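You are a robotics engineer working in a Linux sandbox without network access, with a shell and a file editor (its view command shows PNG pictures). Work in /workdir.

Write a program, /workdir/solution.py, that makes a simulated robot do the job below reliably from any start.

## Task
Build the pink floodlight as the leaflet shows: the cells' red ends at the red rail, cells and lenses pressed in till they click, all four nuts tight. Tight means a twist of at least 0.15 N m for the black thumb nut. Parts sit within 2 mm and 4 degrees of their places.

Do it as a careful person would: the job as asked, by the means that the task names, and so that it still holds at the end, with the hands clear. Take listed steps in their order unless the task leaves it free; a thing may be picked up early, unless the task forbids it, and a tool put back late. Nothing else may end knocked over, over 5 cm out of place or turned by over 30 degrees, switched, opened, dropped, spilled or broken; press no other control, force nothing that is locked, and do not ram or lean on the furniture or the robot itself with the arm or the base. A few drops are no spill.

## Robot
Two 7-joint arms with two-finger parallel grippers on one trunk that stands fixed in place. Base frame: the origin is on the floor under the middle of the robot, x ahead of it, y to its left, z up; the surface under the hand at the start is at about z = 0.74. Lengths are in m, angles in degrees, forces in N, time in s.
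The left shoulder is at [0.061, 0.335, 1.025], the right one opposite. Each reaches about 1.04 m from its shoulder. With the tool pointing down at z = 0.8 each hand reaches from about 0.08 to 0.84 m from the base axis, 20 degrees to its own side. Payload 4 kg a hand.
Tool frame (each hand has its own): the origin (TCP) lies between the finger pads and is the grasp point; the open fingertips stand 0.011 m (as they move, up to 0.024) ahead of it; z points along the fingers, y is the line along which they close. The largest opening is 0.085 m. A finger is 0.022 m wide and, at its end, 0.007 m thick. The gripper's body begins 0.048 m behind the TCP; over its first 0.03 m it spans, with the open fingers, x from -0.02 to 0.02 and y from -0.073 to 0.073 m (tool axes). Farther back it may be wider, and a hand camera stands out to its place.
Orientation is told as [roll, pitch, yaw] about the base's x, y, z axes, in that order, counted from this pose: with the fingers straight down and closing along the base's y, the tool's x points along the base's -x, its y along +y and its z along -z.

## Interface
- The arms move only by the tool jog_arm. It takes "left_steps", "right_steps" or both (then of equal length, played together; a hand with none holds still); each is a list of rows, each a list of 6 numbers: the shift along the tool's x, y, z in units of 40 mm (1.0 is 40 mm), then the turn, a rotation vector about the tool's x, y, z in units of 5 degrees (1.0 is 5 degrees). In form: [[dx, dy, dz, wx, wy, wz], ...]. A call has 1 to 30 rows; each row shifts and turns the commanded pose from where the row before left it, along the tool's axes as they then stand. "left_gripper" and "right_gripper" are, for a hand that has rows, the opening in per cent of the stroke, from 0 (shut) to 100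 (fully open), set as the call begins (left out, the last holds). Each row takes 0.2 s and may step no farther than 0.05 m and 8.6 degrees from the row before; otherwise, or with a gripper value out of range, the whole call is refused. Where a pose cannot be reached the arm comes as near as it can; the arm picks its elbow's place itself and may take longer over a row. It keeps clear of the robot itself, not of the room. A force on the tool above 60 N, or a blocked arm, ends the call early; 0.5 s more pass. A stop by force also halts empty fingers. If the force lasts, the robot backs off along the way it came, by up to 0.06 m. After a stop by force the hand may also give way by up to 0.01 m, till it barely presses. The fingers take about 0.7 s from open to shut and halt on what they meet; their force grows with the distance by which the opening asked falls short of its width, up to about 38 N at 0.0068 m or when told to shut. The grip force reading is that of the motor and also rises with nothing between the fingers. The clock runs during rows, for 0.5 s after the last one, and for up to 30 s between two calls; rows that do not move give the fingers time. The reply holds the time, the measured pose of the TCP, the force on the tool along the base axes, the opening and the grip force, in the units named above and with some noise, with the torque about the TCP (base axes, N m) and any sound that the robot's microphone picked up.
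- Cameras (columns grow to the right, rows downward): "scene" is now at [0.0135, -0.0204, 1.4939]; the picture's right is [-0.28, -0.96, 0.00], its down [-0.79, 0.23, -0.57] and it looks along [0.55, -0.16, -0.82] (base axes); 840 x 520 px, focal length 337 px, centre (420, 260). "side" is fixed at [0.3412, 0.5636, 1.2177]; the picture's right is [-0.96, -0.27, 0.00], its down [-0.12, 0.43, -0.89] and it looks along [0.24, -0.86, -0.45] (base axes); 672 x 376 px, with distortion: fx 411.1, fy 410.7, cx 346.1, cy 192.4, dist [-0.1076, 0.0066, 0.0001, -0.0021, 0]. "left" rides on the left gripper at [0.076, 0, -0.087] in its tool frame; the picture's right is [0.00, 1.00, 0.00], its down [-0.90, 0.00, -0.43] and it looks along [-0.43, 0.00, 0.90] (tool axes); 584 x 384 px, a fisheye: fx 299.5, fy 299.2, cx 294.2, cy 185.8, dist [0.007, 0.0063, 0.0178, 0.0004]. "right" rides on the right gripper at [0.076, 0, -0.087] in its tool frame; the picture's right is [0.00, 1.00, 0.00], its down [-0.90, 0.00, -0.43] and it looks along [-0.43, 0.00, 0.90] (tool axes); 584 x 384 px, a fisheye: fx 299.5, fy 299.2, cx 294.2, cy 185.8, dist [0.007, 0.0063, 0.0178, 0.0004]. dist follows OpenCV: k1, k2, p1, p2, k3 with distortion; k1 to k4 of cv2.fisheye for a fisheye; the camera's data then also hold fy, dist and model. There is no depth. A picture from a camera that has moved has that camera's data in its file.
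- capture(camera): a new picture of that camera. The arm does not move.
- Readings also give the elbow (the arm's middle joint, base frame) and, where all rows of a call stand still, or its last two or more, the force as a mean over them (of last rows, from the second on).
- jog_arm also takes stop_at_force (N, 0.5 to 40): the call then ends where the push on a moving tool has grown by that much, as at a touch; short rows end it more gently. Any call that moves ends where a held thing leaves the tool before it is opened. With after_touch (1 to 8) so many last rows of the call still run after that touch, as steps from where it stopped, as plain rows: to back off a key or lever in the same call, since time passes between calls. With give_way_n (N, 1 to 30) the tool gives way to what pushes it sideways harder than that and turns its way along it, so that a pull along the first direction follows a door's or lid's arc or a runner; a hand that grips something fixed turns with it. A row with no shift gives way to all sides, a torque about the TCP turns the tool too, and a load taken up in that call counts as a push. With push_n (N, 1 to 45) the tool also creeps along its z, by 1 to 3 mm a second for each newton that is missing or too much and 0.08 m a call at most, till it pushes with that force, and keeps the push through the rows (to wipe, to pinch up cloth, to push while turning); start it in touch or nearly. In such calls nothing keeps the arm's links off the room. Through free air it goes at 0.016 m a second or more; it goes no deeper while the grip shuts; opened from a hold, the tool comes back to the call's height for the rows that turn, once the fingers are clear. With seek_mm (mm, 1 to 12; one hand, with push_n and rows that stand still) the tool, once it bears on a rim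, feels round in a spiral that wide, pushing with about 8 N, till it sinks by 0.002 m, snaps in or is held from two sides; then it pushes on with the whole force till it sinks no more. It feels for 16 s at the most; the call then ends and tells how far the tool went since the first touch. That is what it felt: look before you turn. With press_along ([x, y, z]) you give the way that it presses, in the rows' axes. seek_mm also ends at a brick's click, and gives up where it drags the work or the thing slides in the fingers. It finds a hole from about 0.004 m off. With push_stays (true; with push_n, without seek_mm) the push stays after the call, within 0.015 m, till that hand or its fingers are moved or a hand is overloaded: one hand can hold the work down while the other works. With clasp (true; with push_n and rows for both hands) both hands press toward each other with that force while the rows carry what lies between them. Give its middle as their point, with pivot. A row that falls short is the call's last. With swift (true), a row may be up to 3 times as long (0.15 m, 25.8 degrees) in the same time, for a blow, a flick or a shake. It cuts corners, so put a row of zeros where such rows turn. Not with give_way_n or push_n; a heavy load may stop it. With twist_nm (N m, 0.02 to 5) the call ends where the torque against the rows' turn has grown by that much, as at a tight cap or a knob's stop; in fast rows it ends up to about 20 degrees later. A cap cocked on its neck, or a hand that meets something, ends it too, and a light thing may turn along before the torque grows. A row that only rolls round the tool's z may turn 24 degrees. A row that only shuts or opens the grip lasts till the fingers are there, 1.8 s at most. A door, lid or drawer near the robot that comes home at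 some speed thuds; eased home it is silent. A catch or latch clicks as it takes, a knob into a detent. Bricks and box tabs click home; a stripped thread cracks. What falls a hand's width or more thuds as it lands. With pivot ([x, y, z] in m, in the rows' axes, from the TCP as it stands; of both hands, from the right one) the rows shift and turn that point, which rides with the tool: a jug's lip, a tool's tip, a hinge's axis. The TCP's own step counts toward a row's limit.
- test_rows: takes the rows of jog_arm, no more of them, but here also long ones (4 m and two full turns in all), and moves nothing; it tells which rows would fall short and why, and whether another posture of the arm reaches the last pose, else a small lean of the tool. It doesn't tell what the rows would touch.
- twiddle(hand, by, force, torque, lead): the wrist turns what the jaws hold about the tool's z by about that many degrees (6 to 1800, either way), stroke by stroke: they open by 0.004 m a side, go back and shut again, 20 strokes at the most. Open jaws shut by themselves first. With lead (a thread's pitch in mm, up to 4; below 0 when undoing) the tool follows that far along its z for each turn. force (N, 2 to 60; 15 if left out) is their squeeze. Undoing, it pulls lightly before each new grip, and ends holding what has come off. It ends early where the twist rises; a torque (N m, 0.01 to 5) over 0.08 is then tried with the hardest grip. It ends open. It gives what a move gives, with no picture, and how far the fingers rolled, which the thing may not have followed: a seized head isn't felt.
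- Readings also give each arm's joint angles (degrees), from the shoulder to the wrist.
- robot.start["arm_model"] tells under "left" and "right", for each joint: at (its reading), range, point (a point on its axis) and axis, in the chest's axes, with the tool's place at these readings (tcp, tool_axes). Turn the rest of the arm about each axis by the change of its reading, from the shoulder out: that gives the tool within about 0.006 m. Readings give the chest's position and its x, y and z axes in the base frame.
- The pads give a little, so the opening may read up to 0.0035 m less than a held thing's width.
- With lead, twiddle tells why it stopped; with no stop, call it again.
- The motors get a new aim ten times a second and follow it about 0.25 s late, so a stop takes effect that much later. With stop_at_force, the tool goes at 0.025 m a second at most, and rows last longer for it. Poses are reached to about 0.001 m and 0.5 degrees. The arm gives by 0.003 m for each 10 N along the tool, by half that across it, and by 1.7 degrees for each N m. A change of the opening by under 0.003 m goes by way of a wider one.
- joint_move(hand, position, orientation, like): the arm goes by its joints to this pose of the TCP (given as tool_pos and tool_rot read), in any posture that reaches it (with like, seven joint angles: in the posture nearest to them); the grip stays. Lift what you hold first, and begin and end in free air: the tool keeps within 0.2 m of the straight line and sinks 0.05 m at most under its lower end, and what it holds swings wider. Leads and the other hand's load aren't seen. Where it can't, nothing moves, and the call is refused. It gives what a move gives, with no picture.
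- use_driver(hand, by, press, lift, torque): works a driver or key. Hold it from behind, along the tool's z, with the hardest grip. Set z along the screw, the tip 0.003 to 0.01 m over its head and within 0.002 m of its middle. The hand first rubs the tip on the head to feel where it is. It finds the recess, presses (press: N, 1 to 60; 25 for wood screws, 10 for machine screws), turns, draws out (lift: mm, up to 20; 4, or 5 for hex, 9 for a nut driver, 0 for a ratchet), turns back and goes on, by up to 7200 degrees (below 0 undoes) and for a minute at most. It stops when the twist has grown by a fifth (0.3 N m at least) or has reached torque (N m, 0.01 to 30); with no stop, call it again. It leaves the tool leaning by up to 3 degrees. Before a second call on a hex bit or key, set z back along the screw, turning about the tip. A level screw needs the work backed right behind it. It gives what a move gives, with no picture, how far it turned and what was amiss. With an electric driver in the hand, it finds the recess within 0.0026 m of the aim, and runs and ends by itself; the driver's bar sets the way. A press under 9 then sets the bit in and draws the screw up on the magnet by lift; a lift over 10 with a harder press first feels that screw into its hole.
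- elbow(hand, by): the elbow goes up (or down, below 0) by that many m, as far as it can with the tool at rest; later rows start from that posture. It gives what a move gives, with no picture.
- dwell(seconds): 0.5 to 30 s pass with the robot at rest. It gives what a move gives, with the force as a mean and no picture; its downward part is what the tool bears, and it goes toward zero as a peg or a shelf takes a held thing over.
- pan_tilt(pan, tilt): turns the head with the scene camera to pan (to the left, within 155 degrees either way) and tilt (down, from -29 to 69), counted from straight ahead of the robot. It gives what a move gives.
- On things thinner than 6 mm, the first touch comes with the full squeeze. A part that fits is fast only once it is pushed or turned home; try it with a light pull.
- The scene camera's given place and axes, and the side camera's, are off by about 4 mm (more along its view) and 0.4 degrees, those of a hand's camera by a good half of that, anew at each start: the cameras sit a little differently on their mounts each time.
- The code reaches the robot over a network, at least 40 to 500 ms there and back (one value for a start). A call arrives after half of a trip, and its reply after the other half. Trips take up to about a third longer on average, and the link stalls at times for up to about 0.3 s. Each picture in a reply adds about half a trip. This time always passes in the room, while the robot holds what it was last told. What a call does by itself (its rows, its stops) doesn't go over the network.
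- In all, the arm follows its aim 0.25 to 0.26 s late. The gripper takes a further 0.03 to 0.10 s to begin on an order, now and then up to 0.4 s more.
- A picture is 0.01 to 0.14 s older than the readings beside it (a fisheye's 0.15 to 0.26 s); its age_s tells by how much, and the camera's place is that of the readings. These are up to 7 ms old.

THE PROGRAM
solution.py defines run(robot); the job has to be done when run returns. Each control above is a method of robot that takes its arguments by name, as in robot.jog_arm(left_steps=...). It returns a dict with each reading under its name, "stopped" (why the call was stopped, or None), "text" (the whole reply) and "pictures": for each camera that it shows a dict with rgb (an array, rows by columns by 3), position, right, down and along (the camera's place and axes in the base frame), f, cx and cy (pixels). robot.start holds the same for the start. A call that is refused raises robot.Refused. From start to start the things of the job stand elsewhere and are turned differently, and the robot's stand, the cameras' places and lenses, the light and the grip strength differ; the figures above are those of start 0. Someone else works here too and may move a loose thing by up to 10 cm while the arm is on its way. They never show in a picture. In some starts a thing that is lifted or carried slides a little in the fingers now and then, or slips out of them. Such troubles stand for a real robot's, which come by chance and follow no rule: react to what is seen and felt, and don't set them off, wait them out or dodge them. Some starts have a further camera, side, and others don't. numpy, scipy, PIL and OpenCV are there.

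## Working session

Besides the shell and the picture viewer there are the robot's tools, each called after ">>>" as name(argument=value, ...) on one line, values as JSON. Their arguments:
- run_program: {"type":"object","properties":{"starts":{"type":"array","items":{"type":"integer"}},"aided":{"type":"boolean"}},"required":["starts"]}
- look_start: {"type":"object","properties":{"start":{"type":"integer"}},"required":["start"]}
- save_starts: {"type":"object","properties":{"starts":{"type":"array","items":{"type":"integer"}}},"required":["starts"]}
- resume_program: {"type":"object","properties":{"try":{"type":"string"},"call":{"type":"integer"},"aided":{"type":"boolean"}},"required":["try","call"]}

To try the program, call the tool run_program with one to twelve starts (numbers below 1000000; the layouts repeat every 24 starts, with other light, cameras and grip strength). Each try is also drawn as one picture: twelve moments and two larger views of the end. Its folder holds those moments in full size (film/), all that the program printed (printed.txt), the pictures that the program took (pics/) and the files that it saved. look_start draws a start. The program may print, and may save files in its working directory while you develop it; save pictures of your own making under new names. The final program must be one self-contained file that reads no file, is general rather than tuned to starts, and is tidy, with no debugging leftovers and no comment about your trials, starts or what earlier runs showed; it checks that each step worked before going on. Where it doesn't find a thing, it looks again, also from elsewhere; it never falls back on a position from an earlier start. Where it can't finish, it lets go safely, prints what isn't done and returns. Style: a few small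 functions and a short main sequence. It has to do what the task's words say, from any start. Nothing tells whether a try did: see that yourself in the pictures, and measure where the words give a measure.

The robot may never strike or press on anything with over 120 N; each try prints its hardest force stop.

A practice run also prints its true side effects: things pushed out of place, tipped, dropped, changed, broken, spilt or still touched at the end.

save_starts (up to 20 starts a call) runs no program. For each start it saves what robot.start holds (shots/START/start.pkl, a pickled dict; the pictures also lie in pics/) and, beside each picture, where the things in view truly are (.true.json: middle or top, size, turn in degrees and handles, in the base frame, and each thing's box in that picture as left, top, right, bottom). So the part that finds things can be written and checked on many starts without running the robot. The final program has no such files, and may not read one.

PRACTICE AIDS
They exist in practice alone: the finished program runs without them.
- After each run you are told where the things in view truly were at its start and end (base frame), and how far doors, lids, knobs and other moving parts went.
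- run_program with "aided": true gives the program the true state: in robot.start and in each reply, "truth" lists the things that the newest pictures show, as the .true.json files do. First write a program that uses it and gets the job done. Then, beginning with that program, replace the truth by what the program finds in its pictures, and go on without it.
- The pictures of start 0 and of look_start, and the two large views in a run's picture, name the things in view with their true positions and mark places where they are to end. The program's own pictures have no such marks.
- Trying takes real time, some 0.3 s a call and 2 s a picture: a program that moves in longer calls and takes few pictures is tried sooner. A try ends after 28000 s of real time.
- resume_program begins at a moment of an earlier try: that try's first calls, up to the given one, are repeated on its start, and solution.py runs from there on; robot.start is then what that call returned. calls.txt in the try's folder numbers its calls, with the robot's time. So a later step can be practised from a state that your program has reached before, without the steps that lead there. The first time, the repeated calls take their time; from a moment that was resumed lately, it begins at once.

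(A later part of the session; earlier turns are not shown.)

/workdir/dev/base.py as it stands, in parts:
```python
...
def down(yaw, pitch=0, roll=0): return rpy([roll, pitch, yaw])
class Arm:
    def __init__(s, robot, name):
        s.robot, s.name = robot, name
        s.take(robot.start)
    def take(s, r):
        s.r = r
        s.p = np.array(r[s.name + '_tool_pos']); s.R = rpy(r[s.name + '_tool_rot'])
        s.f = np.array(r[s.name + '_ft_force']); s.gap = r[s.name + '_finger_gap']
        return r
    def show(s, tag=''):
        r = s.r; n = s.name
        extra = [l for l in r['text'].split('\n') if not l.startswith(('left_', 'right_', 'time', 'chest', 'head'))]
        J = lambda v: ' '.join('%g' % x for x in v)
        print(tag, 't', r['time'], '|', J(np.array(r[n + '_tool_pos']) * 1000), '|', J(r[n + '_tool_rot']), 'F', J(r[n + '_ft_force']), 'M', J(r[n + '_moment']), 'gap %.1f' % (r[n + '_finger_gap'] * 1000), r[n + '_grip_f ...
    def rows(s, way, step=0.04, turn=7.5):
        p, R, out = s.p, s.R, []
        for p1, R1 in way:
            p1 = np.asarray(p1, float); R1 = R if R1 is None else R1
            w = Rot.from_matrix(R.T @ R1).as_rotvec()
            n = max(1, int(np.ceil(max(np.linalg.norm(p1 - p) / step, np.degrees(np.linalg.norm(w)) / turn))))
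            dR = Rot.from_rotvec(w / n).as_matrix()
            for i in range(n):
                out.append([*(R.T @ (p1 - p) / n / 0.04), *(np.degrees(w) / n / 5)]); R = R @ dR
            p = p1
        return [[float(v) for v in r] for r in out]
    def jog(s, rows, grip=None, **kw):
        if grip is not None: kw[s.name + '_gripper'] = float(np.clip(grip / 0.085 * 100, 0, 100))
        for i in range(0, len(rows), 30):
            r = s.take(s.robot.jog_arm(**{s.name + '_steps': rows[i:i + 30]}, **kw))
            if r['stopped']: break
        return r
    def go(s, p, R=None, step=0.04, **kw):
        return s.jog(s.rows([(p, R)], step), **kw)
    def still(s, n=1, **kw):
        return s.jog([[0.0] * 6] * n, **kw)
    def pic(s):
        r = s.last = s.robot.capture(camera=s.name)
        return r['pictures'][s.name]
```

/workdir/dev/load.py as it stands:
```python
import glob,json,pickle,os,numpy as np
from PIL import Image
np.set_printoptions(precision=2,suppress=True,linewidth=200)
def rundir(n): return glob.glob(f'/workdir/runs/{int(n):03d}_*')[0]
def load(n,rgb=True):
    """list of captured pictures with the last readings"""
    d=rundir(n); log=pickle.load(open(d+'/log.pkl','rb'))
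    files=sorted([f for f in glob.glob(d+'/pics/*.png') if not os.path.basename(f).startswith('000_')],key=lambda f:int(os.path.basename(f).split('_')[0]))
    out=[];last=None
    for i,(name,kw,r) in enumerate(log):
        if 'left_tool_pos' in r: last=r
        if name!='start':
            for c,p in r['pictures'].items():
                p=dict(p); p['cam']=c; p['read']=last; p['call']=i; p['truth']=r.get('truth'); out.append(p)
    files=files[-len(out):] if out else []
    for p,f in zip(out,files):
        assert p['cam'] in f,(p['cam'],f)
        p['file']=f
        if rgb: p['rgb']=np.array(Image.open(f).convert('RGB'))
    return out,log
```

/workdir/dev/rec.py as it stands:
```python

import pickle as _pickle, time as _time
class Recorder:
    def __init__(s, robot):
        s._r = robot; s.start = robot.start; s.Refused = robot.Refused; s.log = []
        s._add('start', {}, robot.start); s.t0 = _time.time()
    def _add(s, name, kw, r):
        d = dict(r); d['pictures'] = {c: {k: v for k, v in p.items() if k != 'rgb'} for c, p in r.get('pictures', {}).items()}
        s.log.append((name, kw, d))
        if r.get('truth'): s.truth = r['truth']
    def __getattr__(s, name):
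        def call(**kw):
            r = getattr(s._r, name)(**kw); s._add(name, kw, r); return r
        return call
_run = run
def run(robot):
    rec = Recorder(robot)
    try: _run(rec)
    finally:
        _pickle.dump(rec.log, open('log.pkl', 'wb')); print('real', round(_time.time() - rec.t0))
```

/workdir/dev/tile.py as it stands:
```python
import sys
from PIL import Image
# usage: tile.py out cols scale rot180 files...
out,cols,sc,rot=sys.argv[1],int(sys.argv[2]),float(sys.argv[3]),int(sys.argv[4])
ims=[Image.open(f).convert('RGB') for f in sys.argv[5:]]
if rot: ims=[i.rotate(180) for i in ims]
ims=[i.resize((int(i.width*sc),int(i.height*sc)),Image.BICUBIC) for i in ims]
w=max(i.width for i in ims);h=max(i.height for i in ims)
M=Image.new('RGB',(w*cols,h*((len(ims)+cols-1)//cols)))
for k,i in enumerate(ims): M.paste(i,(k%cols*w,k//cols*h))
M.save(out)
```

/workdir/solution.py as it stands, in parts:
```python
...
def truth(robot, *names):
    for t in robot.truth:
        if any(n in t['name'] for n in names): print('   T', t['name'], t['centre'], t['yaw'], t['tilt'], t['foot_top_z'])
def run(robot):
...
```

>>> run_program(starts=[0], aided=true)

```text
start 0: the program ran to its end; ended at 85 s after 50 calls; force stops 0; side effects: none; picture: runs/006_start0/film.png
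truly, at the start (base frame, m): floodlight case middle [0.683, -0.193, 0.775], turned -90.0 degrees; lamp board middle [0.528, -0.495, 0.748], turned 178.0 degrees; pink filter middle [0.72, -0.426, 0.746], turned -92.0 degrees; front frame middle [0.711, 0.03, 0.751], turned -86.0 degrees; lithium cell middle [0.483, 0.124, 0.749], turned -128.0 degrees; lithium cell middle [0.582, 0.067, 0.759], turned 91.0 degrees; lithium cell middle [0.49, 0.013, 0.749], turned 53.0 degrees; lamp lens middle [0.492, -0.092, 0.749], turned 11.0 degrees; lamp lens middle [0.471, -0.289, 0.749], turned -162.0 degrees; lamp lens middle [0.472, -0.186, 0.749], turned -113.0 degrees; lamp lens middle [0.557, -0.064, 0.749], turned -95.0 degrees; lamp lens middle [0.547, -0.123, 0.749], turned 150.0 degrees; lamp lens middle [0.578, -0.223, 0.749], turned -78.0 degrees; black thumb nut middle [0.485, -0.238, 0.748], turned -116.0 degrees; black thumb nut middle [0.479, -0.351, 0.748], turned -104.0 degrees; black thumb nut middle [0.622, -0.337, 0.748], turned -64.0 degrees
truly, at the end (base frame, m): floodlight case middle [0.684, -0.193, 0.775], turned -90.0 degrees; lamp board middle [0.528, -0.495, 0.748], turned 178.0 degrees; pink filter middle [0.72, -0.426, 0.746], turned -92.0 degrees; front frame middle [0.711, 0.03, 0.751], turned -86.0 degrees; lithium cell middle [0.483, 0.124, 0.749], turned -128.0 degrees; lithium cell middle [0.582, 0.067, 0.759], turned 91.0 degrees; lithium cell middle [0.684, -0.193, 0.757], turned -90.0 degrees; lamp lens middle [0.492, -0.092, 0.749], turned 11.0 degrees; lamp lens middle [0.471, -0.289, 0.749], turned -162.0 degrees; lamp lens middle [0.472, -0.186, 0.749], turned -113.0 degrees; lamp lens middle [0.557, -0.064, 0.749], turned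 -95.0 degrees; lamp lens middle [0.547, -0.123, 0.749], turned 150.0 degrees; lamp lens middle [0.578, -0.223, 0.749], turned -78.0 degrees; black thumb nut middle [0.485, -0.238, 0.748], turned -116.0 degrees; black thumb nut middle [0.479, -0.351, 0.748], turned -104.0 degrees; black thumb nut middle [0.622, -0.337, 0.748], turned -64.0 degrees
] -128.0 0 [0.74, 0.758]
   T lithium cell [0.582, 0.067, 0.759] 91.0 0 [0.75, 0.768]
   T lithium cell [0.683, -0.193, 0.776] -90.0 1 [0.767, 0.785]
touch t 67.5 | 682.9 -193.5 780.9 | 0 0 -179.7 F 0.3 0.3 -0.2 M 0.02 -0.05 0.01 gap 18.0 37.7 stopped in row 9 (right hand): the force on the tool changed by as much as was asked; the commanded pose now lies on the row's line, as far along as the tool got stopped in row 9 (right hand): the force on the tool changed by as much as was asked; the commanded pose now lies on the row's line, as far along as the tool got
push t 68.4 | 683.3 -193.6 781.1 | 0 -0.1 -179.7 F -1.3 0.3 0.3 M 0.05 -0.06 0.02 gap 18.0 37.5 
push t 69.4 | 683.3 -193.4 781 | 0 -0.1 -179.7 F -1.7 0.8 3.1 M -0.01 0.01 -0.02 gap 18.0 38.5 
push t 70.3 | 683.3 -193.4 780.7 | 0 0 -179.7 F -3 -0.2 4.2 M -0.04 0 0 gap 18.0 36.9 
push t 71.3 | 683.2 -193.4 780.7 | -0.1 0 -179.7 F -1.8 0.3 5.2 M -0.02 0.01 -0.01 gap 18.0 37.7 
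push t 72.3 | 683.5 -193.4 780.5 | 0 0 -179.7 F -3.5 0.6 5.7 M 0 0.03 0.01 gap 18.0 37.9 
push t 73.2 | 683.8 -193.4 780.1 | 0 0.1 -179.7 F -2.5 -0.7 6.6 M 0 0.04 0.01 gap 18.0 37.6 
push t 74.2 | 684.1 -193.4 779.8 | 0 0.1 -179.7 F -3.5 -0.4 7.2 M -0.01 0.02 0 gap 18.0 37.6 
push t 75.2 | 684 -193.4 779.6 | 0 0.2 -179.7 F -2.8 -0.5 8.8 M -0.04 0.01 0 gap 18.0 37.7 
push t 76.1 | 684.3 -193.1 776.8 | 0 0.1 -179.7 F -2 0 7 M 0.01 0.02 0 gap 18.0 37.5 
push t 77.1 | 684.3 -193.1 776.4 | 0 0.1 -179.7 F -3.4 0.2 6.8 M -0.04 0.03 0.01 gap 18.0 37.5 
push t 78.1 | 684.2 -193.5 775.2 | -0.1 0.2 -179.7 F -2.2 1.3 6.5 M -0.01 0.06 -0.03 gap 18.0 38.2  heard: snap
push t 79.0 | 684.2 -193.5 775.1 | -0.1 0.2 -179.7 F -2 0.4 5.2 M 0 0.03 0.02 gap 18.0 37.9 
push t 80.0 | 684.2 -193.5 775 | -0.1 0.2 -179.7 F -2.8 0.3 7.2 M 0.03 0.07 0 gap 18.0 37.3 
push t 81.0 | 684.2 -193.5 775 | -0.1 0.1 -179.7 F -2.5 -1.1 9.9 M -0.03 0.1 -0.03 gap 18.0 37.6 
   T floodlight case [0.684, -0.193, 0.775] -90.0 0 [0.74, 0.81]
   T lithium cell [0.483, 0.124, 0.749] -128.0 0 [0.74, 0.758]
   T lithium cell [0.582, 0.067, 0.759] 91.0 0 [0.75, 0.768]
   T lithium cell [0.684, -0.193, 0.757] -90.0 1 [0.748, 0.766]
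open t 82.9 | 684.3 -193.5 775.1 | 0 0 -179.7 F -1 0 -0.9 M -0.03 -0.01 -0.01 gap 26.3 0.0 
   T floodlight case [0.684, -0.193, 0.775] -90.0 0 [0.74, 0.81]
   T lithium cell [0.483, 0.124, 0.749] -128.0 0 [0.74, 0.758]
   T lithium cell [0.582, 0.067, 0.759] 91.0 0 [0.75, 0.768]
   T lithium cell [0.684, -0.193, 0.757] -90.0 1 [0.748, 0.766]
real 101
```

```bash
cd /workdir && grep -v "   T" runs/006_start0/printed.txt | head -16 | cut -c1-130; f=($(ls runs/006_start0/pics/*.png | grep -v 000_)); python3 dev/tile.py v/a.png 2 1 1 ${f[@]}
```

```text
pre t 21.0 | 548.5 -384.7 765.4 | 0.2 -0.1 -179.8 F 0 -1.1 0.7 M -0.04 -0.02 -0.02 gap 85.1 0.1 
touch t 23.8 | 550.1 -384.3 751 | 0.1 -0.2 -179.8 F 0.3 -0.2 1 M 0.02 -0.02 0.05 gap 85.1 0.4 stopped in row 10 (right hand): the 
pre t 26.3 | 549.7 -386.3 772.4 | 0.1 0.2 179.7 F 0.3 -0.7 0.2 M 0.02 -0.03 -0.02 gap 60.5 0.0 
touch t 29.1 | 550.5 -385.2 758.6 | 0 0.1 179.8 F -0.4 0.3 0.9 M 0 -0.01 0.01 gap 60.5 0.1 stopped in row 11 (right hand): the for
pre t 31.5 | 549.1 -384.3 775.8 | -0.1 -0.2 -179.6 F 0 0.1 -0.3 M 0 0.01 -0.02 gap 40.6 0.0 
touch t 34.1 | 550.6 -385 762.5 | -0.1 -0.2 179.9 F -0.5 -0.3 0.5 M -0.01 -0.02 -0.04 gap 40.6 0.1 stopped in row 9 (right hand): 
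pre t 36.3 | 549.7 -384.9 774.9 | 0 0.3 179.9 F 0.6 -0.8 -0.3 M 0.02 0.01 0.03 gap 20.2 0.1 
touch t 38.7 | 549.7 -384.8 764.2 | 0 0.3 179.9 F 0.2 -0.3 0.6 M 0.02 0.03 -0.02 gap 20.2 0.0 stopped in row 8 (right hand): the f
pre t 40.8 | 550.1 -385 775.3 | -0.1 -0.1 -179.6 F -0.6 0.5 -0.1 M -0.04 0.01 0.02 gap 0.1 28.7 
touch t 43.3 | 549.9 -385 764 | -0.1 -0.1 -179.9 F 0.3 -0.2 0.4 M 0.02 0.05 0.01 gap 0.1 28.4 stopped in row 8 (right hand): the f
still t 44.7 | 550.1 -385.1 764 | -0.1 -0.1 -179.9 F -0.9 -0.5 0.3 M -0.03 0.01 -0.01 gap 0.1 28.2 
still t 46.0 | 550.1 -385.1 764 | -0.1 -0.1 -179.9 F -0.1 0.1 -0.4 M -0.03 -0.01 0.01 gap 0.1 28.6 
 t 53.2 | 490.6 13.1 767.3 | 0.2 -0.2 -37.2 F -0.2 -0.3 0.8 M -0.02 0 -0.02 gap 40.0 0.1 
grip t 54.6 | 490.2 12.8 767.3 | 0.2 -0.1 -37.2 F -0.3 -0.5 0.1 M 0.01 0.02 -0.05 gap 18.0 37.8 
 t 62.0 | 682.8 -192.1 859.9 | -0.1 0.2 -179.9 F 0.5 -0.1 -0.4 M 0.02 0.01 -0.02 gap 18.0 37.8 
 t 64.5 | 682.8 -193.3 794.5 | 0 -0.1 -179.7 F -0.9 0 0.3 M -0.02 0 0.02 gap 18.0 38.2 
```

View /workdir/v/a.png

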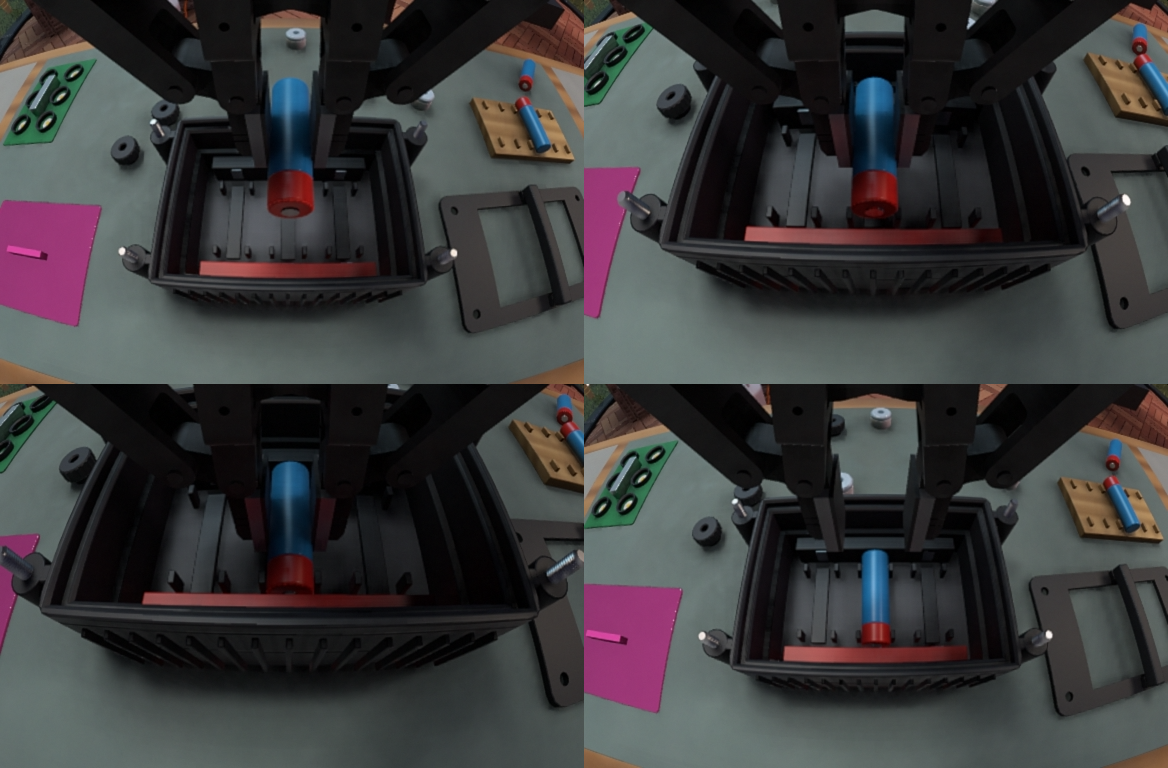

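```bash
cd /workdir
python3 - <<'E'
s=open('/workdir/dev/base.py').read()
s=s.replace("        s.take(robot.start)\n","        s.take(robot.start); s.sync()\n    def sync(s): s.cp, s.cR = s.p.copy(), s.R.copy()\n    def home(s, p):\n        s.take(s.robot.joint_move(hand=s.name, position=p, orientation=[0, 0, 180], like=[0, 20, 0, 90, 0, 70, 0])); s.cp, s.cR = np.array(p), down(180)\n")
s=s.replace("p, R, out = s.p, s.R, []","p, R, out = s.cp, s.cR, []")
s=s.replace("""            if r['stopped']: break
""","""            for w in rows[i:i + 30]:
                s.cp = s.cp + s.cR @ w[:3] * 0.04; s.cR = s.cR @ Rot.from_rotvec(np.radians(w[3:]) * 5).as_matrix()
            if r['stopped'] or 'push_n' in kw: s.cp[2] = s.p[2]
            if r['stopped']: break
""")
s=s.replace("r['stopped'] or '', *[e for e in extra if 'joints allow' not in e])","'E', J(((s.p - s.cp) * 1000).round(1)), J(np.degrees(Rot.from_matrix(s.R @ s.cR.T).as_rotvec()).round(1)), *[e[:30] if 'changed by' in e else e for e in extra if 'joints allow' not in e])")
open('/workdir/dev/base.py','w').write(s)
E
cat > dev/e4.py <<'E'
def truth(robot, *names):
    for t in robot.truth:
        if any(n in t['name'] for n in names) and (t['centre'][2] > .76): print('   T', t['name'], t['centre'], t['yaw'], t['tilt'], t['foot_top_z'])
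C = np.array([.6832, -.1932])
def pick(R, xy, yaw, z, g):
    R.go([*R.cp[:2], .87]); R.go([*xy, .87], down(yaw), grip=g); R.go([*xy, z + .02]); R.go([*xy, z], step=.005); R.still(1, grip=0); R.show('grip'); R.go([*xy, .87])
def put(R, xy, yaw, z0, z1, g, name, push=0, free=True):
    R.go([*xy, .87], down(yaw)); R.go([*xy, z0]); R.still(3); R.show('over ' + name); R.pic(); truth(R.robot, name)
    R.go([*xy, z1], step=.002, stop_at_force=4); R.show('touch')
    for i in range(push):
        R.jog([[0, 0, .025, 0, 0, 0]]); R.show('push')
        if R.f[2] > 22: break
    if free:
        R.go([*xy, R.p[2]]); R.still(1, grip=g); R.go([*xy, .86]); R.pic(); truth(R.robot, name, 'case')
def run(robot):
    L, R = Arm(robot, 'left'), Arm(robot, 'right')
    L.home([0.42, 0.40, 1.0]); R.home([0.42, -0.45, 1.0])
    pick(R, (.5278, -.4947), 177.7, .7725, .022)
    put(R, C, 90, .83, .78, .02, 'board')
    pick(R, (.5470, -.1227), 180, .772, .04)
    put(R, C + [-.024, .04], 180, .82, .79, .03, 'lens', 10)
    pick(R, (.7201, -.4254), 88.4, .7685, .03)
    put(R, C, 90, .84, .81, .02, 'filter')
    R.go([.7, -.1, .87], down(184))
    lean = lambda yaw, a: down(yaw) @ Rot.from_euler('y', a, degrees=True).as_matrix()
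    R.go([.7106, .0301, .87], lean(184.06, 15), grip=.03); R.show('lean'); R.go([.7106, .0301, .79]); R.go([.7106, .0301, .772], step=.005); R.still(1, grip=0); R.show('grip')
    R.go([.7106, .0301, .87]); R.go([*C, .87], lean(180, 15)); R.go([*C, .85]); R.still(3); R.show('over frame'); R.pic(); truth(robot, 'frame', 'case')
    R.go([*C, .82], step=.002, stop_at_force=4); R.show('touch'); R.still(1, grip=.03); R.go([*C, .87]); R.pic(); truth(robot, 'frame', 'case')
    pick(R, (.4788, -.3512), 180, .770, .045)
    put(R, C + [-.042, -.086], 180, .848, .82, .03, 'nut', 0, False)
    R.pic(); truth(robot, 'nut', 'case')
E
cat dev/base.py dev/e4.py dev/rec.py > solution.py
```

```text
(no output)
```

>>> run_program(starts=[0], aided=true)

```text
start 0: the program ran to its end; ended at 134 s after 83 calls; force stops 0; side effects: wf nut is still touched; picture: runs/007_start0/film.png
truly, at the start (base frame, m): floodlight case middle [0.683, -0.193, 0.775], turned -90.0 degrees; lamp board middle [0.528, -0.495, 0.748], turned 178.0 degrees; pink filter middle [0.72, -0.426, 0.746], turned -92.0 degrees; front frame middle [0.711, 0.03, 0.751], turned -86.0 degrees; lithium cell middle [0.483, 0.124, 0.749], turned -128.0 degrees; lithium cell middle [0.582, 0.067, 0.759], turned 91.0 degrees; lithium cell middle [0.49, 0.013, 0.749], turned 53.0 degrees; lamp lens middle [0.492, -0.092, 0.749], turned 11.0 degrees; lamp lens middle [0.471, -0.289, 0.749], turned -162.0 degrees; lamp lens middle [0.472, -0.186, 0.749], turned -113.0 degrees; lamp lens middle [0.557, -0.064, 0.749], turned -95.0 degrees; lamp lens middle [0.547, -0.123, 0.749], turned 150.0 degrees; lamp lens middle [0.578, -0.223, 0.749], turned -78.0 degrees; black thumb nut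 middle [0.485, -0.238, 0.748], turned -116.0 degrees; black thumb nut middle [0.479, -0.351, 0.748], turned -104.0 degrees; black thumb nut middle [0.622, -0.337, 0.748], turned -64.0 degrees
truly, at the end (base frame, m): floodlight case middle [0.683, -0.193, 0.775], turned -90.0 degrees; lamp board middle [0.683, -0.194, 0.776], turned 90.0 degrees; pink filter middle [0.683, -0.193, 0.796], turned -90.0 degrees; front frame middle [0.683, -0.193, 0.807], turned -90.0 degrees; lithium cell middle [0.483, 0.124, 0.749], turned -128.0 degrees; lithium cell middle [0.582, 0.067, 0.759], turned 91.0 degrees; lithium cell middle [0.49, 0.013, 0.749], turned 53.0 degrees; lamp lens middle [0.492, -0.092, 0.749], turned 11.0 degrees; lamp lens middle [0.471, -0.289, 0.749], turned -162.0 degrees; lamp lens middle [0.472, -0.186, 0.749], turned -113.0 degrees; lamp lens middle [0.557, -0.064, 0.749], turned -95.0 degrees; lamp lens middle [0.66, -0.154, 0.779], turned 150.0 degrees; lamp lens middle [0.578, -0.223, 0.749], turned -78.0 degrees; black thumb nut middle [0.485, -0.238, 0.748], turned -116.0 degrees; black thumb nut middle [0.641, -0.279, 0.815], turned -106.0 degrees; black thumb nut middle [0.622, -0.337, 0.748], turned -64.0 degrees
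.1 -0.2 6.9 -0.1 -0.1 0.2
push t 64.4 | 659.3 -153.3 801.4 | 0.1 0.1 -179.8 F -4.7 -0.9 12.7 M -0.07 0.12 0.02 gap 21.6 38.0 E 0.1 -0.1 7.9 -0.1 -0.1 0.2
push t 65.3 | 659.3 -153.3 801.4 | 0.1 0.1 -179.8 F -5.3 -1.7 15.6 M -0.08 0.15 -0.01 gap 21.6 37.9 E 0.1 -0.1 8.9 -0.1 -0.1 0.2
push t 66.2 | 659.3 -153.3 801.4 | 0.2 0.1 -179.8 F -5.8 -1.4 14.9 M -0.06 0.12 0.02 gap 21.6 38.2 E 0.1 -0.1 9.9 -0.2 -0.1 0.2
   T floodlight case [0.683, -0.193, 0.775] -90.0 0 [0.74, 0.81]
   T lamp lens [0.66, -0.153, 0.779] 150.0 0 [0.77, 0.788]
grip t 78.9 | 719.3 -425.5 768.2 | 0 -0.2 88.3 F 0.2 -0.9 0.1 M 0.02 0.01 0 gap 6.1 37.0 E -0.8 -0.1 -0.3 0.2 -0 -0.1
over filter t 84.5 | 683.1 -194.6 839.7 | -0.1 0 89.9 F -0.4 -0.1 -0.2 M -0.01 0 0.03 gap 6.1 36.6 E -0.1 -1.4 -0.3 -0 -0.1 -0.1
   T pink filter [0.683, -0.194, 0.818] -90.0 0 [0.811, 0.824]
touch t 88.5 | 683.9 -193.6 817.6 | -0.1 -0.1 89.8 F -0.4 0.4 1.1 M 0.03 -0.04 -0.01 gap 6.1 36.9 E 0.7 -0.4 0 0.1 -0.1 -0.2 stopped in row 14 (right hand)
   T floodlight case [0.683, -0.193, 0.775] -90.0 0 [0.74, 0.81]
   T pink filter [0.683, -0.193, 0.796] -90.0 0 [0.789, 0.802]
lean t 97.9 | 710.7 29.3 869 | -0.1 15.1 -176.3 F -0.6 -0.2 -0.7 M -0.01 -0.02 0 gap 30.1 0.1 E 0.1 -0.8 -1 0.1 -0.1 -0.3
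grip t 102.9 | 711.2 30.1 772.1 | -0.1 15.1 -176.3 F 0 -1.5 0.5 M 0.1 -0.02 0 gap 11.9 38.0 E 0.6 0 0.1 0.1 -0.1 -0.3
over frame t 110.1 | 683.4 -193.8 850.9 | 0 14.8 179.9 F -1.4 -1.2 -0.8 M -0.01 0 -0.03 gap 11.9 38.0 E 0.2 -0.6 0.9 0 0.2 -0.1
   T floodlight case [0.683, -0.193, 0.775] -90.0 0 [0.74, 0.81]
   T front frame [0.683, -0.194, 0.83] -90.0 0 [0.818, 0.841]
touch t 114.3 | 684.3 -193 828.1 | 0 15.1 179.9 F 0.3 0.5 0.3 M -0.06 -0.03 0.03 gap 11.9 37.9 E 1.1 0.2 0 -0 -0.1 -0.1 stopped in row 15 (right hand)
   T floodlight case [0.683, -0.193, 0.775] -90.0 0 [0.74, 0.81]
   T front frame [0.683, -0.193, 0.807] -90.0 0 [0.796, 0.818]
grip t 124.6 | 478.4 -351.6 770.2 | 0.1 -0.1 180 F -1.2 0.7 0.2 M 0 0 -0.05 gap 24.0 37.9 E -0.4 -0.4 0.2 -0.1 0.1 0
over nut t 130.3 | 641.3 -278.7 847.8 | 0.1 -0.1 180 F 0.1 0.2 -1.2 M 0 0 -0.01 gap 24.0 38.1 E 0.1 0.5 -0.2 -0.1 0.1 0
   T black thumb nut [0.642, -0.279, 0.826] -105.0 0 [0.817, 0.835]
touch t 133.2 | 641.1 -279.5 837.1 | -0.1 0 180 F -0.9 -0.1 0.3 M 0.06 -0.04 0.01 gap 24.0 38.0 E -0.1 -0.3 0 0.1 -0 0 stopped in row 8 (right hand):
   T floodlight case [0.683, -0.193, 0.775] -90.0 0 [0.74, 0.81]
   T black thumb nut [0.641, -0.279, 0.815] -106.0 0 [0.807, 0.824]
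real 168
```

```bash
cd /workdir && head -17 runs/007_start0/printed.txt | cut -c1-170; f=($(ls runs/007_start0/pics/*.png | grep -v 000_)); python3 dev/tile.py v/a.png 3 .95 1 ${f[@]:0:9}
```

```text
grip t 23.6 | 527.5 -494.4 772.7 | 0.1 0.1 177.7 F -0.5 0.6 0.4 M 0 0.01 0.01 gap 12.0 37.4 E -0.3 0.3 0.2 -0.1 -0.1 -0
over board t 30.6 | 683.6 -192.9 830.8 | 0.1 0 89.9 F -0.3 0.7 -0.8 M 0.01 0 -0.01 gap 12.0 37.8 E 0.4 0.3 0.8 0 0.1 -0.1
   T lamp board [0.683, -0.193, 0.807] 90.0 0 [0.798, 0.815]
touch t 35.4 | 683.9 -193.4 800.8 | 0.1 0.1 89.9 F -0.7 -0.4 0.5 M 0.07 -0.05 0 gap 12.0 37.4 E 0.7 -0.2 0 -0.1 0.1 -0.1 stopped in row 18 (right hand)
   T floodlight case [0.683, -0.193, 0.775] -90.0 0 [0.74, 0.81]
   T lamp board [0.683, -0.193, 0.776] 90.0 0 [0.768, 0.785]
grip t 47.6 | 546.3 -122.5 771.7 | 0.1 0 -179.9 F 0.5 0.1 -0.3 M -0.04 -0.03 -0.01 gap 21.6 37.7 E -0.7 0.2 -0.3 -0.1 -0 0.1
over lens t 53.0 | 658.8 -154.5 820.2 | 0.1 0 -179.9 F 0.3 0 -0.1 M 0 0.02 0.01 gap 21.6 37.6 E -0.4 -1.3 0.2 -0.1 -0 0.1
   T lamp lens [0.66, -0.154, 0.798] 150.0 0 [0.789, 0.807]
touch t 56.7 | 659.2 -153.4 801.5 | 0.1 0 -179.8 F -0.2 1.3 0.1 M -0.01 -0.01 -0.01 gap 21.6 38.1 E 0 -0.2 0 -0.1 -0 0.2 heard: snap stopped in row 13 (right hand)
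push t 57.7 | 659.2 -153.4 801.5 | 0.1 0 -179.8 F -0.1 0.2 3.6 M 0 0 0.01 gap 21.6 38.3 E 0 -0.2 1 -0.1 -0 0.2
push t 58.6 | 659.2 -153.4 801.5 | 0.1 0 -179.8 F -0.5 -0.7 4 M -0.02 0 0 gap 21.6 37.7 E 0 -0.2 2 -0.1 -0 0.2
push t 59.6 | 659.2 -153.4 801.5 | 0.1 0 -179.8 F -1.9 -1.1 5.5 M -0.01 0.01 -0.01 gap 21.6 37.7 E 0 -0.2 3 -0.1 -0 0.2
push t 60.5 | 659.3 -153.4 801.5 | 0.1 0 -179.8 F -1.9 -0.9 6.2 M 0 0.08 0.03 gap 21.6 37.8 E 0.1 -0.2 4 -0.1 -0 0.2
push t 61.5 | 659.3 -153.4 801.5 | 0.1 0.1 -179.9 F -3 -1.1 9.9 M -0.02 0.1 0.01 gap 21.6 37.3 E 0.1 -0.2 5 -0.1 -0.1 0.1
push t 62.5 | 659.3 -153.4 801.4 | 0.1 0.1 -179.8 F -2.6 -1.6 10 M -0.02 0.12 0.01 gap 21.6 37.7 E 0.1 -0.2 5.9 -0.1 -0.1 0.2
push t 63.4 | 659.3 -153.4 801.4 | 0.1 0.1 -179.8 F -4 -1 12.2 M -0.01 0.14 0.01 gap 21.6 37.5 E 0.1 -0.2 6.9 -0.1 -0.1 0.2
```

View /workdir/v/a.png

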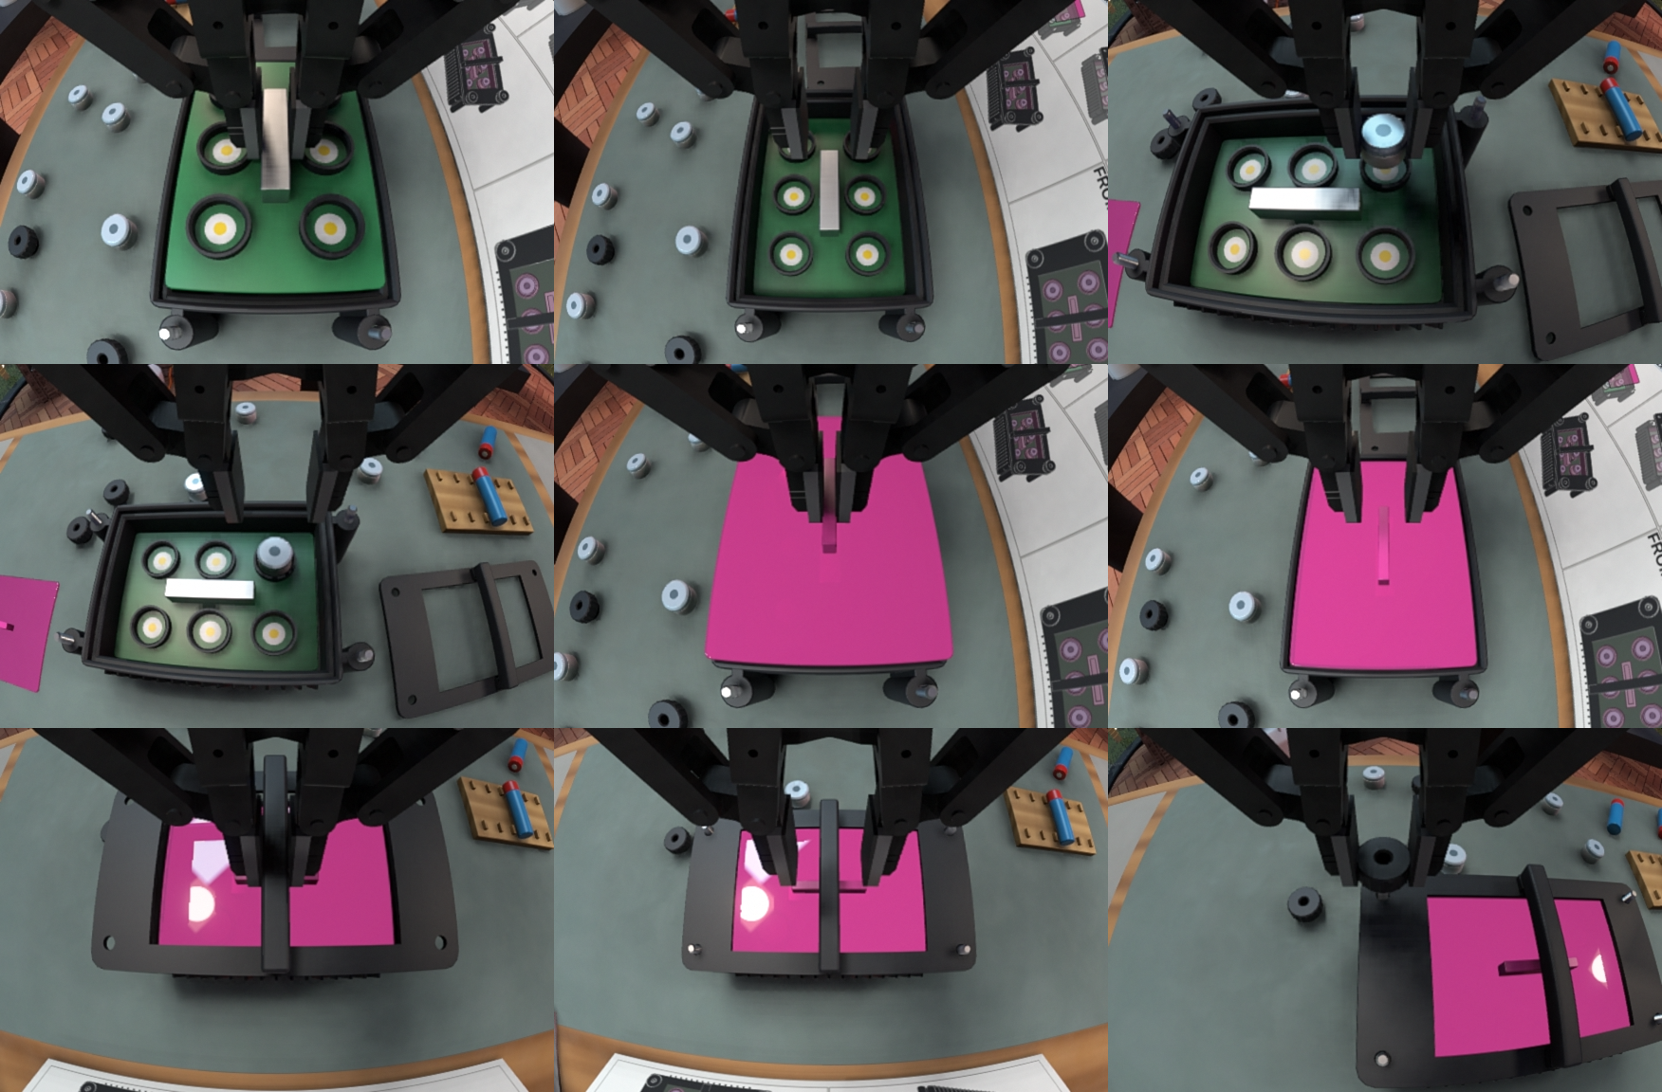

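```bash
cd /workdir
cat > dev/e5.py <<'E'
def truth(robot, *names):
    for t in robot.truth:
        if any(n in t['name'] for n in names) and (t['centre'][2] > .76): print('   T', t['name'], t['centre'], t['yaw'], t['tilt'], t['foot_top_z'])
def run(robot):
    R = Arm(robot, 'right') if 'right_tool_pos' in robot.start else None
    for i in range(10):
        R.take(robot.twiddle(hand='right', by=360 if i < 2 else 720, force=15, torque=0.22, lead=1.0)); R.show(); print(round(time.time() - robot.t0))
        R.pic(); truth(robot, 'nut', 'case')
        if 'twist' in R.r['text'] and i > 3: break
E
cat dev/base.py dev/e5.py dev/rec.py > solution.py; tail -3 runs/007_start0/calls.txt
```

```text
81 130.6 s capture
82 133.2 s jog_arm
83 133.5 s capture
```

>>> resume_program(try="runs/007_start0", call=82, aided=true)

```text
start 0: the program ran to its end; ended at 366 s after 10 calls; force stops 0; side effects: none; picture: runs/008_start0/film.png
truly, at the start (base frame, m): floodlight case middle [0.683, -0.193, 0.775], turned -90.0 degrees; lamp board middle [0.528, -0.495, 0.748], turned 178.0 degrees; pink filter middle [0.72, -0.426, 0.746], turned -92.0 degrees; front frame middle [0.711, 0.03, 0.751], turned -86.0 degrees; lithium cell middle [0.483, 0.124, 0.749], turned -128.0 degrees; lithium cell middle [0.582, 0.067, 0.759], turned 91.0 degrees; lithium cell middle [0.49, 0.013, 0.749], turned 53.0 degrees; lamp lens middle [0.492, -0.092, 0.749], turned 11.0 degrees; lamp lens middle [0.471, -0.289, 0.749], turned -162.0 degrees; lamp lens middle [0.472, -0.186, 0.749], turned -113.0 degrees; lamp lens middle [0.557, -0.064, 0.749], turned -95.0 degrees; lamp lens middle [0.547, -0.123, 0.749], turned 150.0 degrees; lamp lens middle [0.578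, -0.223, 0.749], turned -78.0 degrees; black thumb nut middle [0.485, -0.238, 0.748], turned -116.0 degrees; black thumb nut middle [0.479, -0.351, 0.748], turned -104.0 degrees; black thumb nut middle [0.622, -0.337, 0.748], turned -64.0 degrees
truly, at the end (base frame, m): floodlight case middle [0.709, -0.218, 0.775], turned -117.0 degrees; lamp board middle [0.71, -0.218, 0.776], turned 63.0 degrees; pink filter middle [0.709, -0.218, 0.796], turned -117.0 degrees; front frame middle [0.709, -0.218, 0.807], turned -117.0 degrees; lithium cell middle [0.483, 0.124, 0.749], turned -128.0 degrees; lithium cell middle [0.582, 0.067, 0.759], turned 91.0 degrees; lithium cell middle [0.49, 0.013, 0.749], turned 53.0 degrees; lamp lens middle [0.492, -0.092, 0.749], turned 11.0 degrees; lamp lens middle [0.445, -0.198, 0.749], turned 0.0 degrees; lamp lens middle [0.465, -0.16, 0.749], turned -53.0 degrees; lamp lens middle [0.557, -0.064, 0.749], turned -95.0 degrees; lamp lens middle [0.706, -0.171, 0.779], turned 123.0 degrees; lamp lens middle [0.805, -0.149, 0.749], turned 55.0 degrees; black thumb nut middle [0.503, -0.116, 0.748], turned 61.0 degrees; black thumb nut middle [0.633, -0.276, 0.809], turned -173.0 degrees; black thumb nut middle [0.688, -0.309, 0.748], turned 36.0 degrees
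 t 155.5 | 640.1 -279.1 837.2 | -0.2 -0.1 -0.2 F -0.3 -0.5 -0.1 M -0.01 -0.04 0 gap 36.5 0.0 E -1.1 0.2 0.2 -0.2 0.2 179.8 fingers rolled: 360.0 strokes: 3
30
   T floodlight case [0.683, -0.193, 0.775] -90.0 0 [0.74, 0.81]
   T black thumb nut [0.641, -0.279, 0.814] -111.0 0 [0.806, 0.823]
 t 187.2 | 641 -279.3 836.2 | -0.6 0.2 -0.3 F 1.4 -0.6 -0.2 M 0 -0.05 0 gap 35.5 0.1 E -0.2 0 -0.8 0.3 0.8 179.7 fingers rolled: 360.0 strokes: 3
75
   T floodlight case [0.683, -0.194, 0.775] -90.0 0 [0.74, 0.81]
   T black thumb nut [0.641, -0.279, 0.813] -112.0 0 [0.805, 0.822]
 t 245.2 | 638.4 -278.9 834.8 | 0.3 0.5 -0.3 F -0.1 0.9 -1 M 0.01 -0.03 0 gap 35.5 0.1 E -2.8 0.4 -2.2 0.8 -0.6 179.7 fingers rolled: 720.0 strokes: 5
155
   T floodlight case [0.682, -0.193, 0.775] -91.0 0 [0.74, 0.81]
   T black thumb nut [0.639, -0.279, 0.811] -112.0 0 [0.803, 0.82]
 t 311.5 | 638.1 -277.6 832.9 | 1 -0.3 -0.3 F -1.1 0.2 -0.5 M -0.03 0.04 -0.02 gap 35.9 0.1 E -3.1 1.7 -4.1 -0.5 -1.7 179.7 fingers rolled: 720.0 strokes: 6
248
   T floodlight case [0.711, -0.215, 0.775] -114.0 0 [0.74, 0.81]
   T black thumb nut [0.638, -0.277, 0.809] -153.0 0 [0.801, 0.818]
 t 365.9 | 637.4 -276.9 834.2 | -0.4 -0.1 164.4 F 0.2 0.3 -0.6 M 0 0.04 -0.02 gap 36.4 0.1 E -3.8 2.4 -2.8 0.3 0.1 -15.6 fingers rolled: 374.0 strokes: 6 stopped: the twist at the wrist rose to the torque asked for
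327
   T floodlight case [0.709, -0.218, 0.775] -117.0 0 [0.74, 0.81]
   T black thumb nut [0.633, -0.276, 0.809] -173.0 0 [0.801, 0.818]
real 330
```

```bash
cd /workdir && cat > dev/moved.py <<'E'
import sys
from load import *
pics,log=load(sys.argv[1],False); old=None;t=0
for i,(n,kw,r) in enumerate(log):
    t=r.get('time',t)
    if r.get('truth') and r['pictures']:
        now={(x['name'],tuple(x['centre'])) for x in r['truth'] if x['centre'][2]<.76}
        if old is not None:
            new=[x for x in now if not any(x[0]==o[0] and np.linalg.norm(np.subtract(x[1],o[1]))<.003 for o in old)]
            if new: print(i,t,new)
        old=(old or set())|now
E
python3 dev/moved.py 7; python3 dev/moved.py 8; python3 -c "
import pickle
l=pickle.load(open('/workdir/runs/008_start0/log.pkl','rb'))
print([ (n,len(r.get('truth',[]))) for n,k,r in l]); print(l[-2][2]['text'][-300:], l[-2][2]['stopped'])
"; python3 -c "
from PIL import Image
i=Image.open('/workdir/runs/008_start0/film.png');print(i.size)"; ls runs/008_start0/film
```

```text
10 365.9 [('black thumb nut', (0.688, -0.309, 0.748)), ('black thumb nut', (0.503, -0.116, 0.748)), ('lamp lens', (0.465, -0.16, 0.749)), ('lamp lens', (0.445, -0.198, 0.749)), ('lamp lens', (0.805, -0.149, 0.749))]
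[('start', 16), ('twiddle', 16), ('capture', 16), ('twiddle', 16), ('capture', 16), ('twiddle', 16), ('capture', 16), ('twiddle', 16), ('capture', 16), ('twiddle', 16), ('capture', 16)]
.7, 2.4, 73.8, -2.5, 58.5, -18.8]
right_elbow: [0.369, -0.3027, 1.3067]
chest position: [-0.0001, 0.0001, 1.025]
chest axes: [[1.0, 0.0, 0.0], [0.0, 1.0, 0.0], [0.0, 0.0, 1.0]]
head pan, tilt: [-16.4, 55.4]
fingers rolled: 374.0
strokes: 6
stopped: the twist at the wrist rose to the torque asked for the twist at the wrist rose to the torque asked for
(1280, 1000)
00_0s.png
01_17s.png
02_35s.png
03_49s.png
04_62s.png
05_74s.png
06_96s.png
07_107s.png
08_120s.png
09_156s.png
10_312s.png
11_366s.png
```

View /workdir/runs/008_start0/film.png

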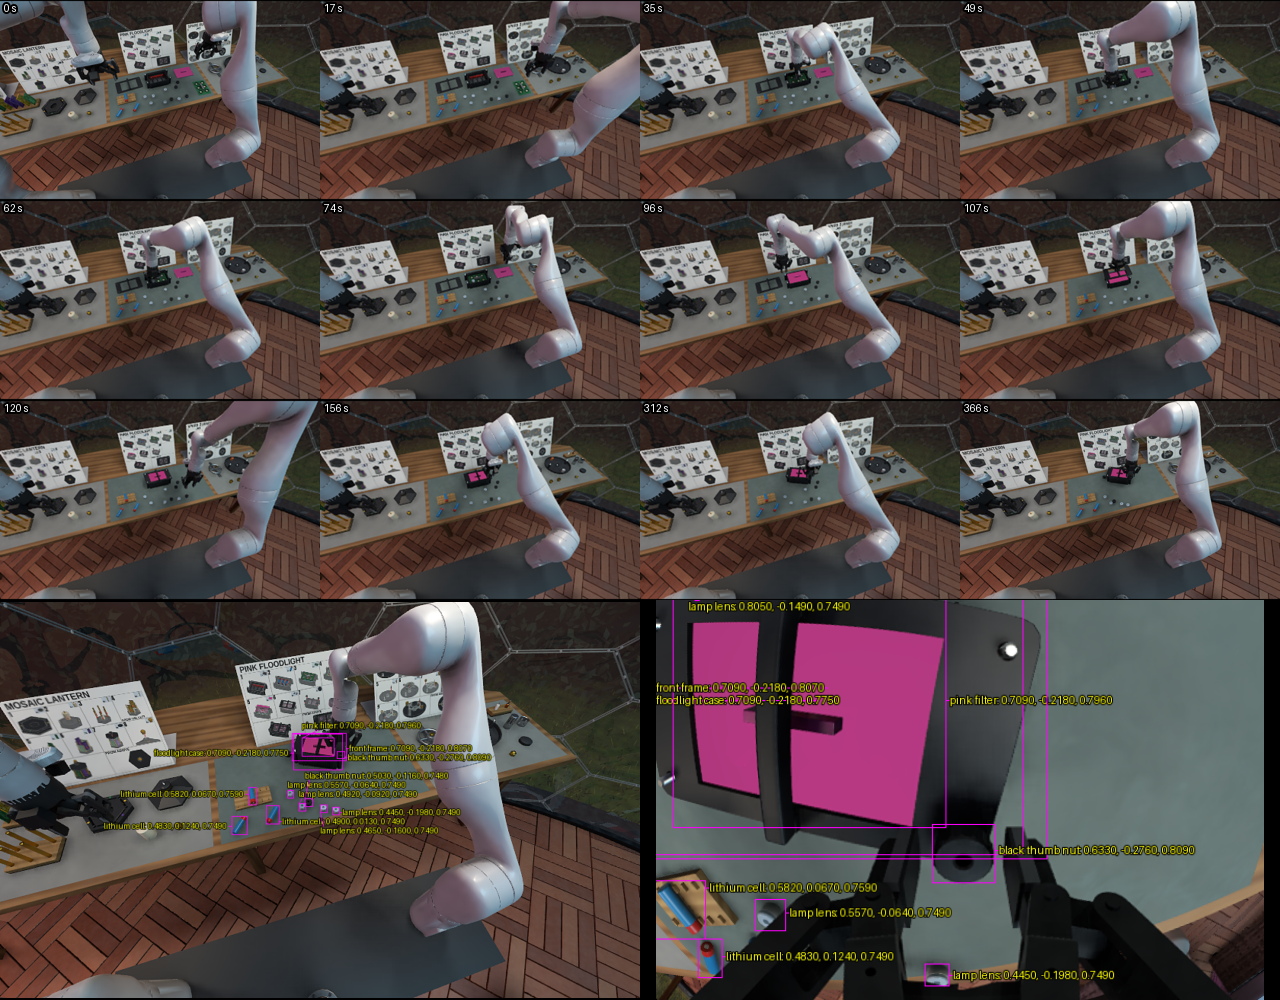

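```bash
cd /workdir
cat > dev/e6.py <<'E'
def truth(robot, *names):
    for t in robot.truth:
        if any(n in t['name'] for n in names) and (t['centre'][2] > .76): print('   T', t['name'], t['centre'], t['yaw'], t['tilt'], t['foot_top_z'])
def run(robot):
    L, R = Arm(robot, 'left'), Arm(robot, 'right')
    R.cp[:2] = .6412, -.2792; R.cR = down(180)
    lean = lambda yaw, a: down(yaw) @ Rot.from_euler('y', a, degrees=True).as_matrix()
    L.go([.683, -.108, .86], lean(140, 25), grip=.006); L.show('L')
    L.go([.683, -.108, .80], step=.004, stop_at_force=4); L.show('L'); L.go(L.cp - [0, 0, .005]); L.still(3); L.show('L')
    turn = lambda a, step=22: [[0, 0, a / 360 / 40 / int(np.ceil(abs(a) / step)) * (a > 0), 0, 0, a / 5 / int(np.ceil(abs(a) / step))]] * int(np.ceil(abs(a) / step))
    Z = [[0.0] * 6]
    R.jog(turn(160) + Z * 3); R.show('first')
    for i in range(9):
        R.jog(Z * 3 + turn(-320), grip=.034); t = R.r['time']
        R.jog(Z * 3 + turn(320) + Z * 3, grip=.0205, twist_nm=.1); R.show('stroke'); print(round(time.time() - robot.t0), R.r['left_ft_force'])
        if R.r['stopped']: break
    R.pic(); truth(robot, 'nut', 'case')
    R.cR = down(R.r['right_tool_rot'][2])
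    R.jog(Z * 3, grip=.034); R.go(R.cp, down(250)); R.jog(Z * 5); R.show('free'); R.jog(Z * 5, grip=0); R.show('grip'); R.pic(); truth(robot, 'nut', 'case')
    for i in range(14):
        R.jog(turn(3) + Z * 5); R.show('tight')
        if abs(R.r['right_moment'][2]) > .4: break
    R.pic(); truth(robot, 'nut', 'case')
E
cat dev/base.py dev/e6.py dev/rec.py > solution.py
```

```text
(no output)
```

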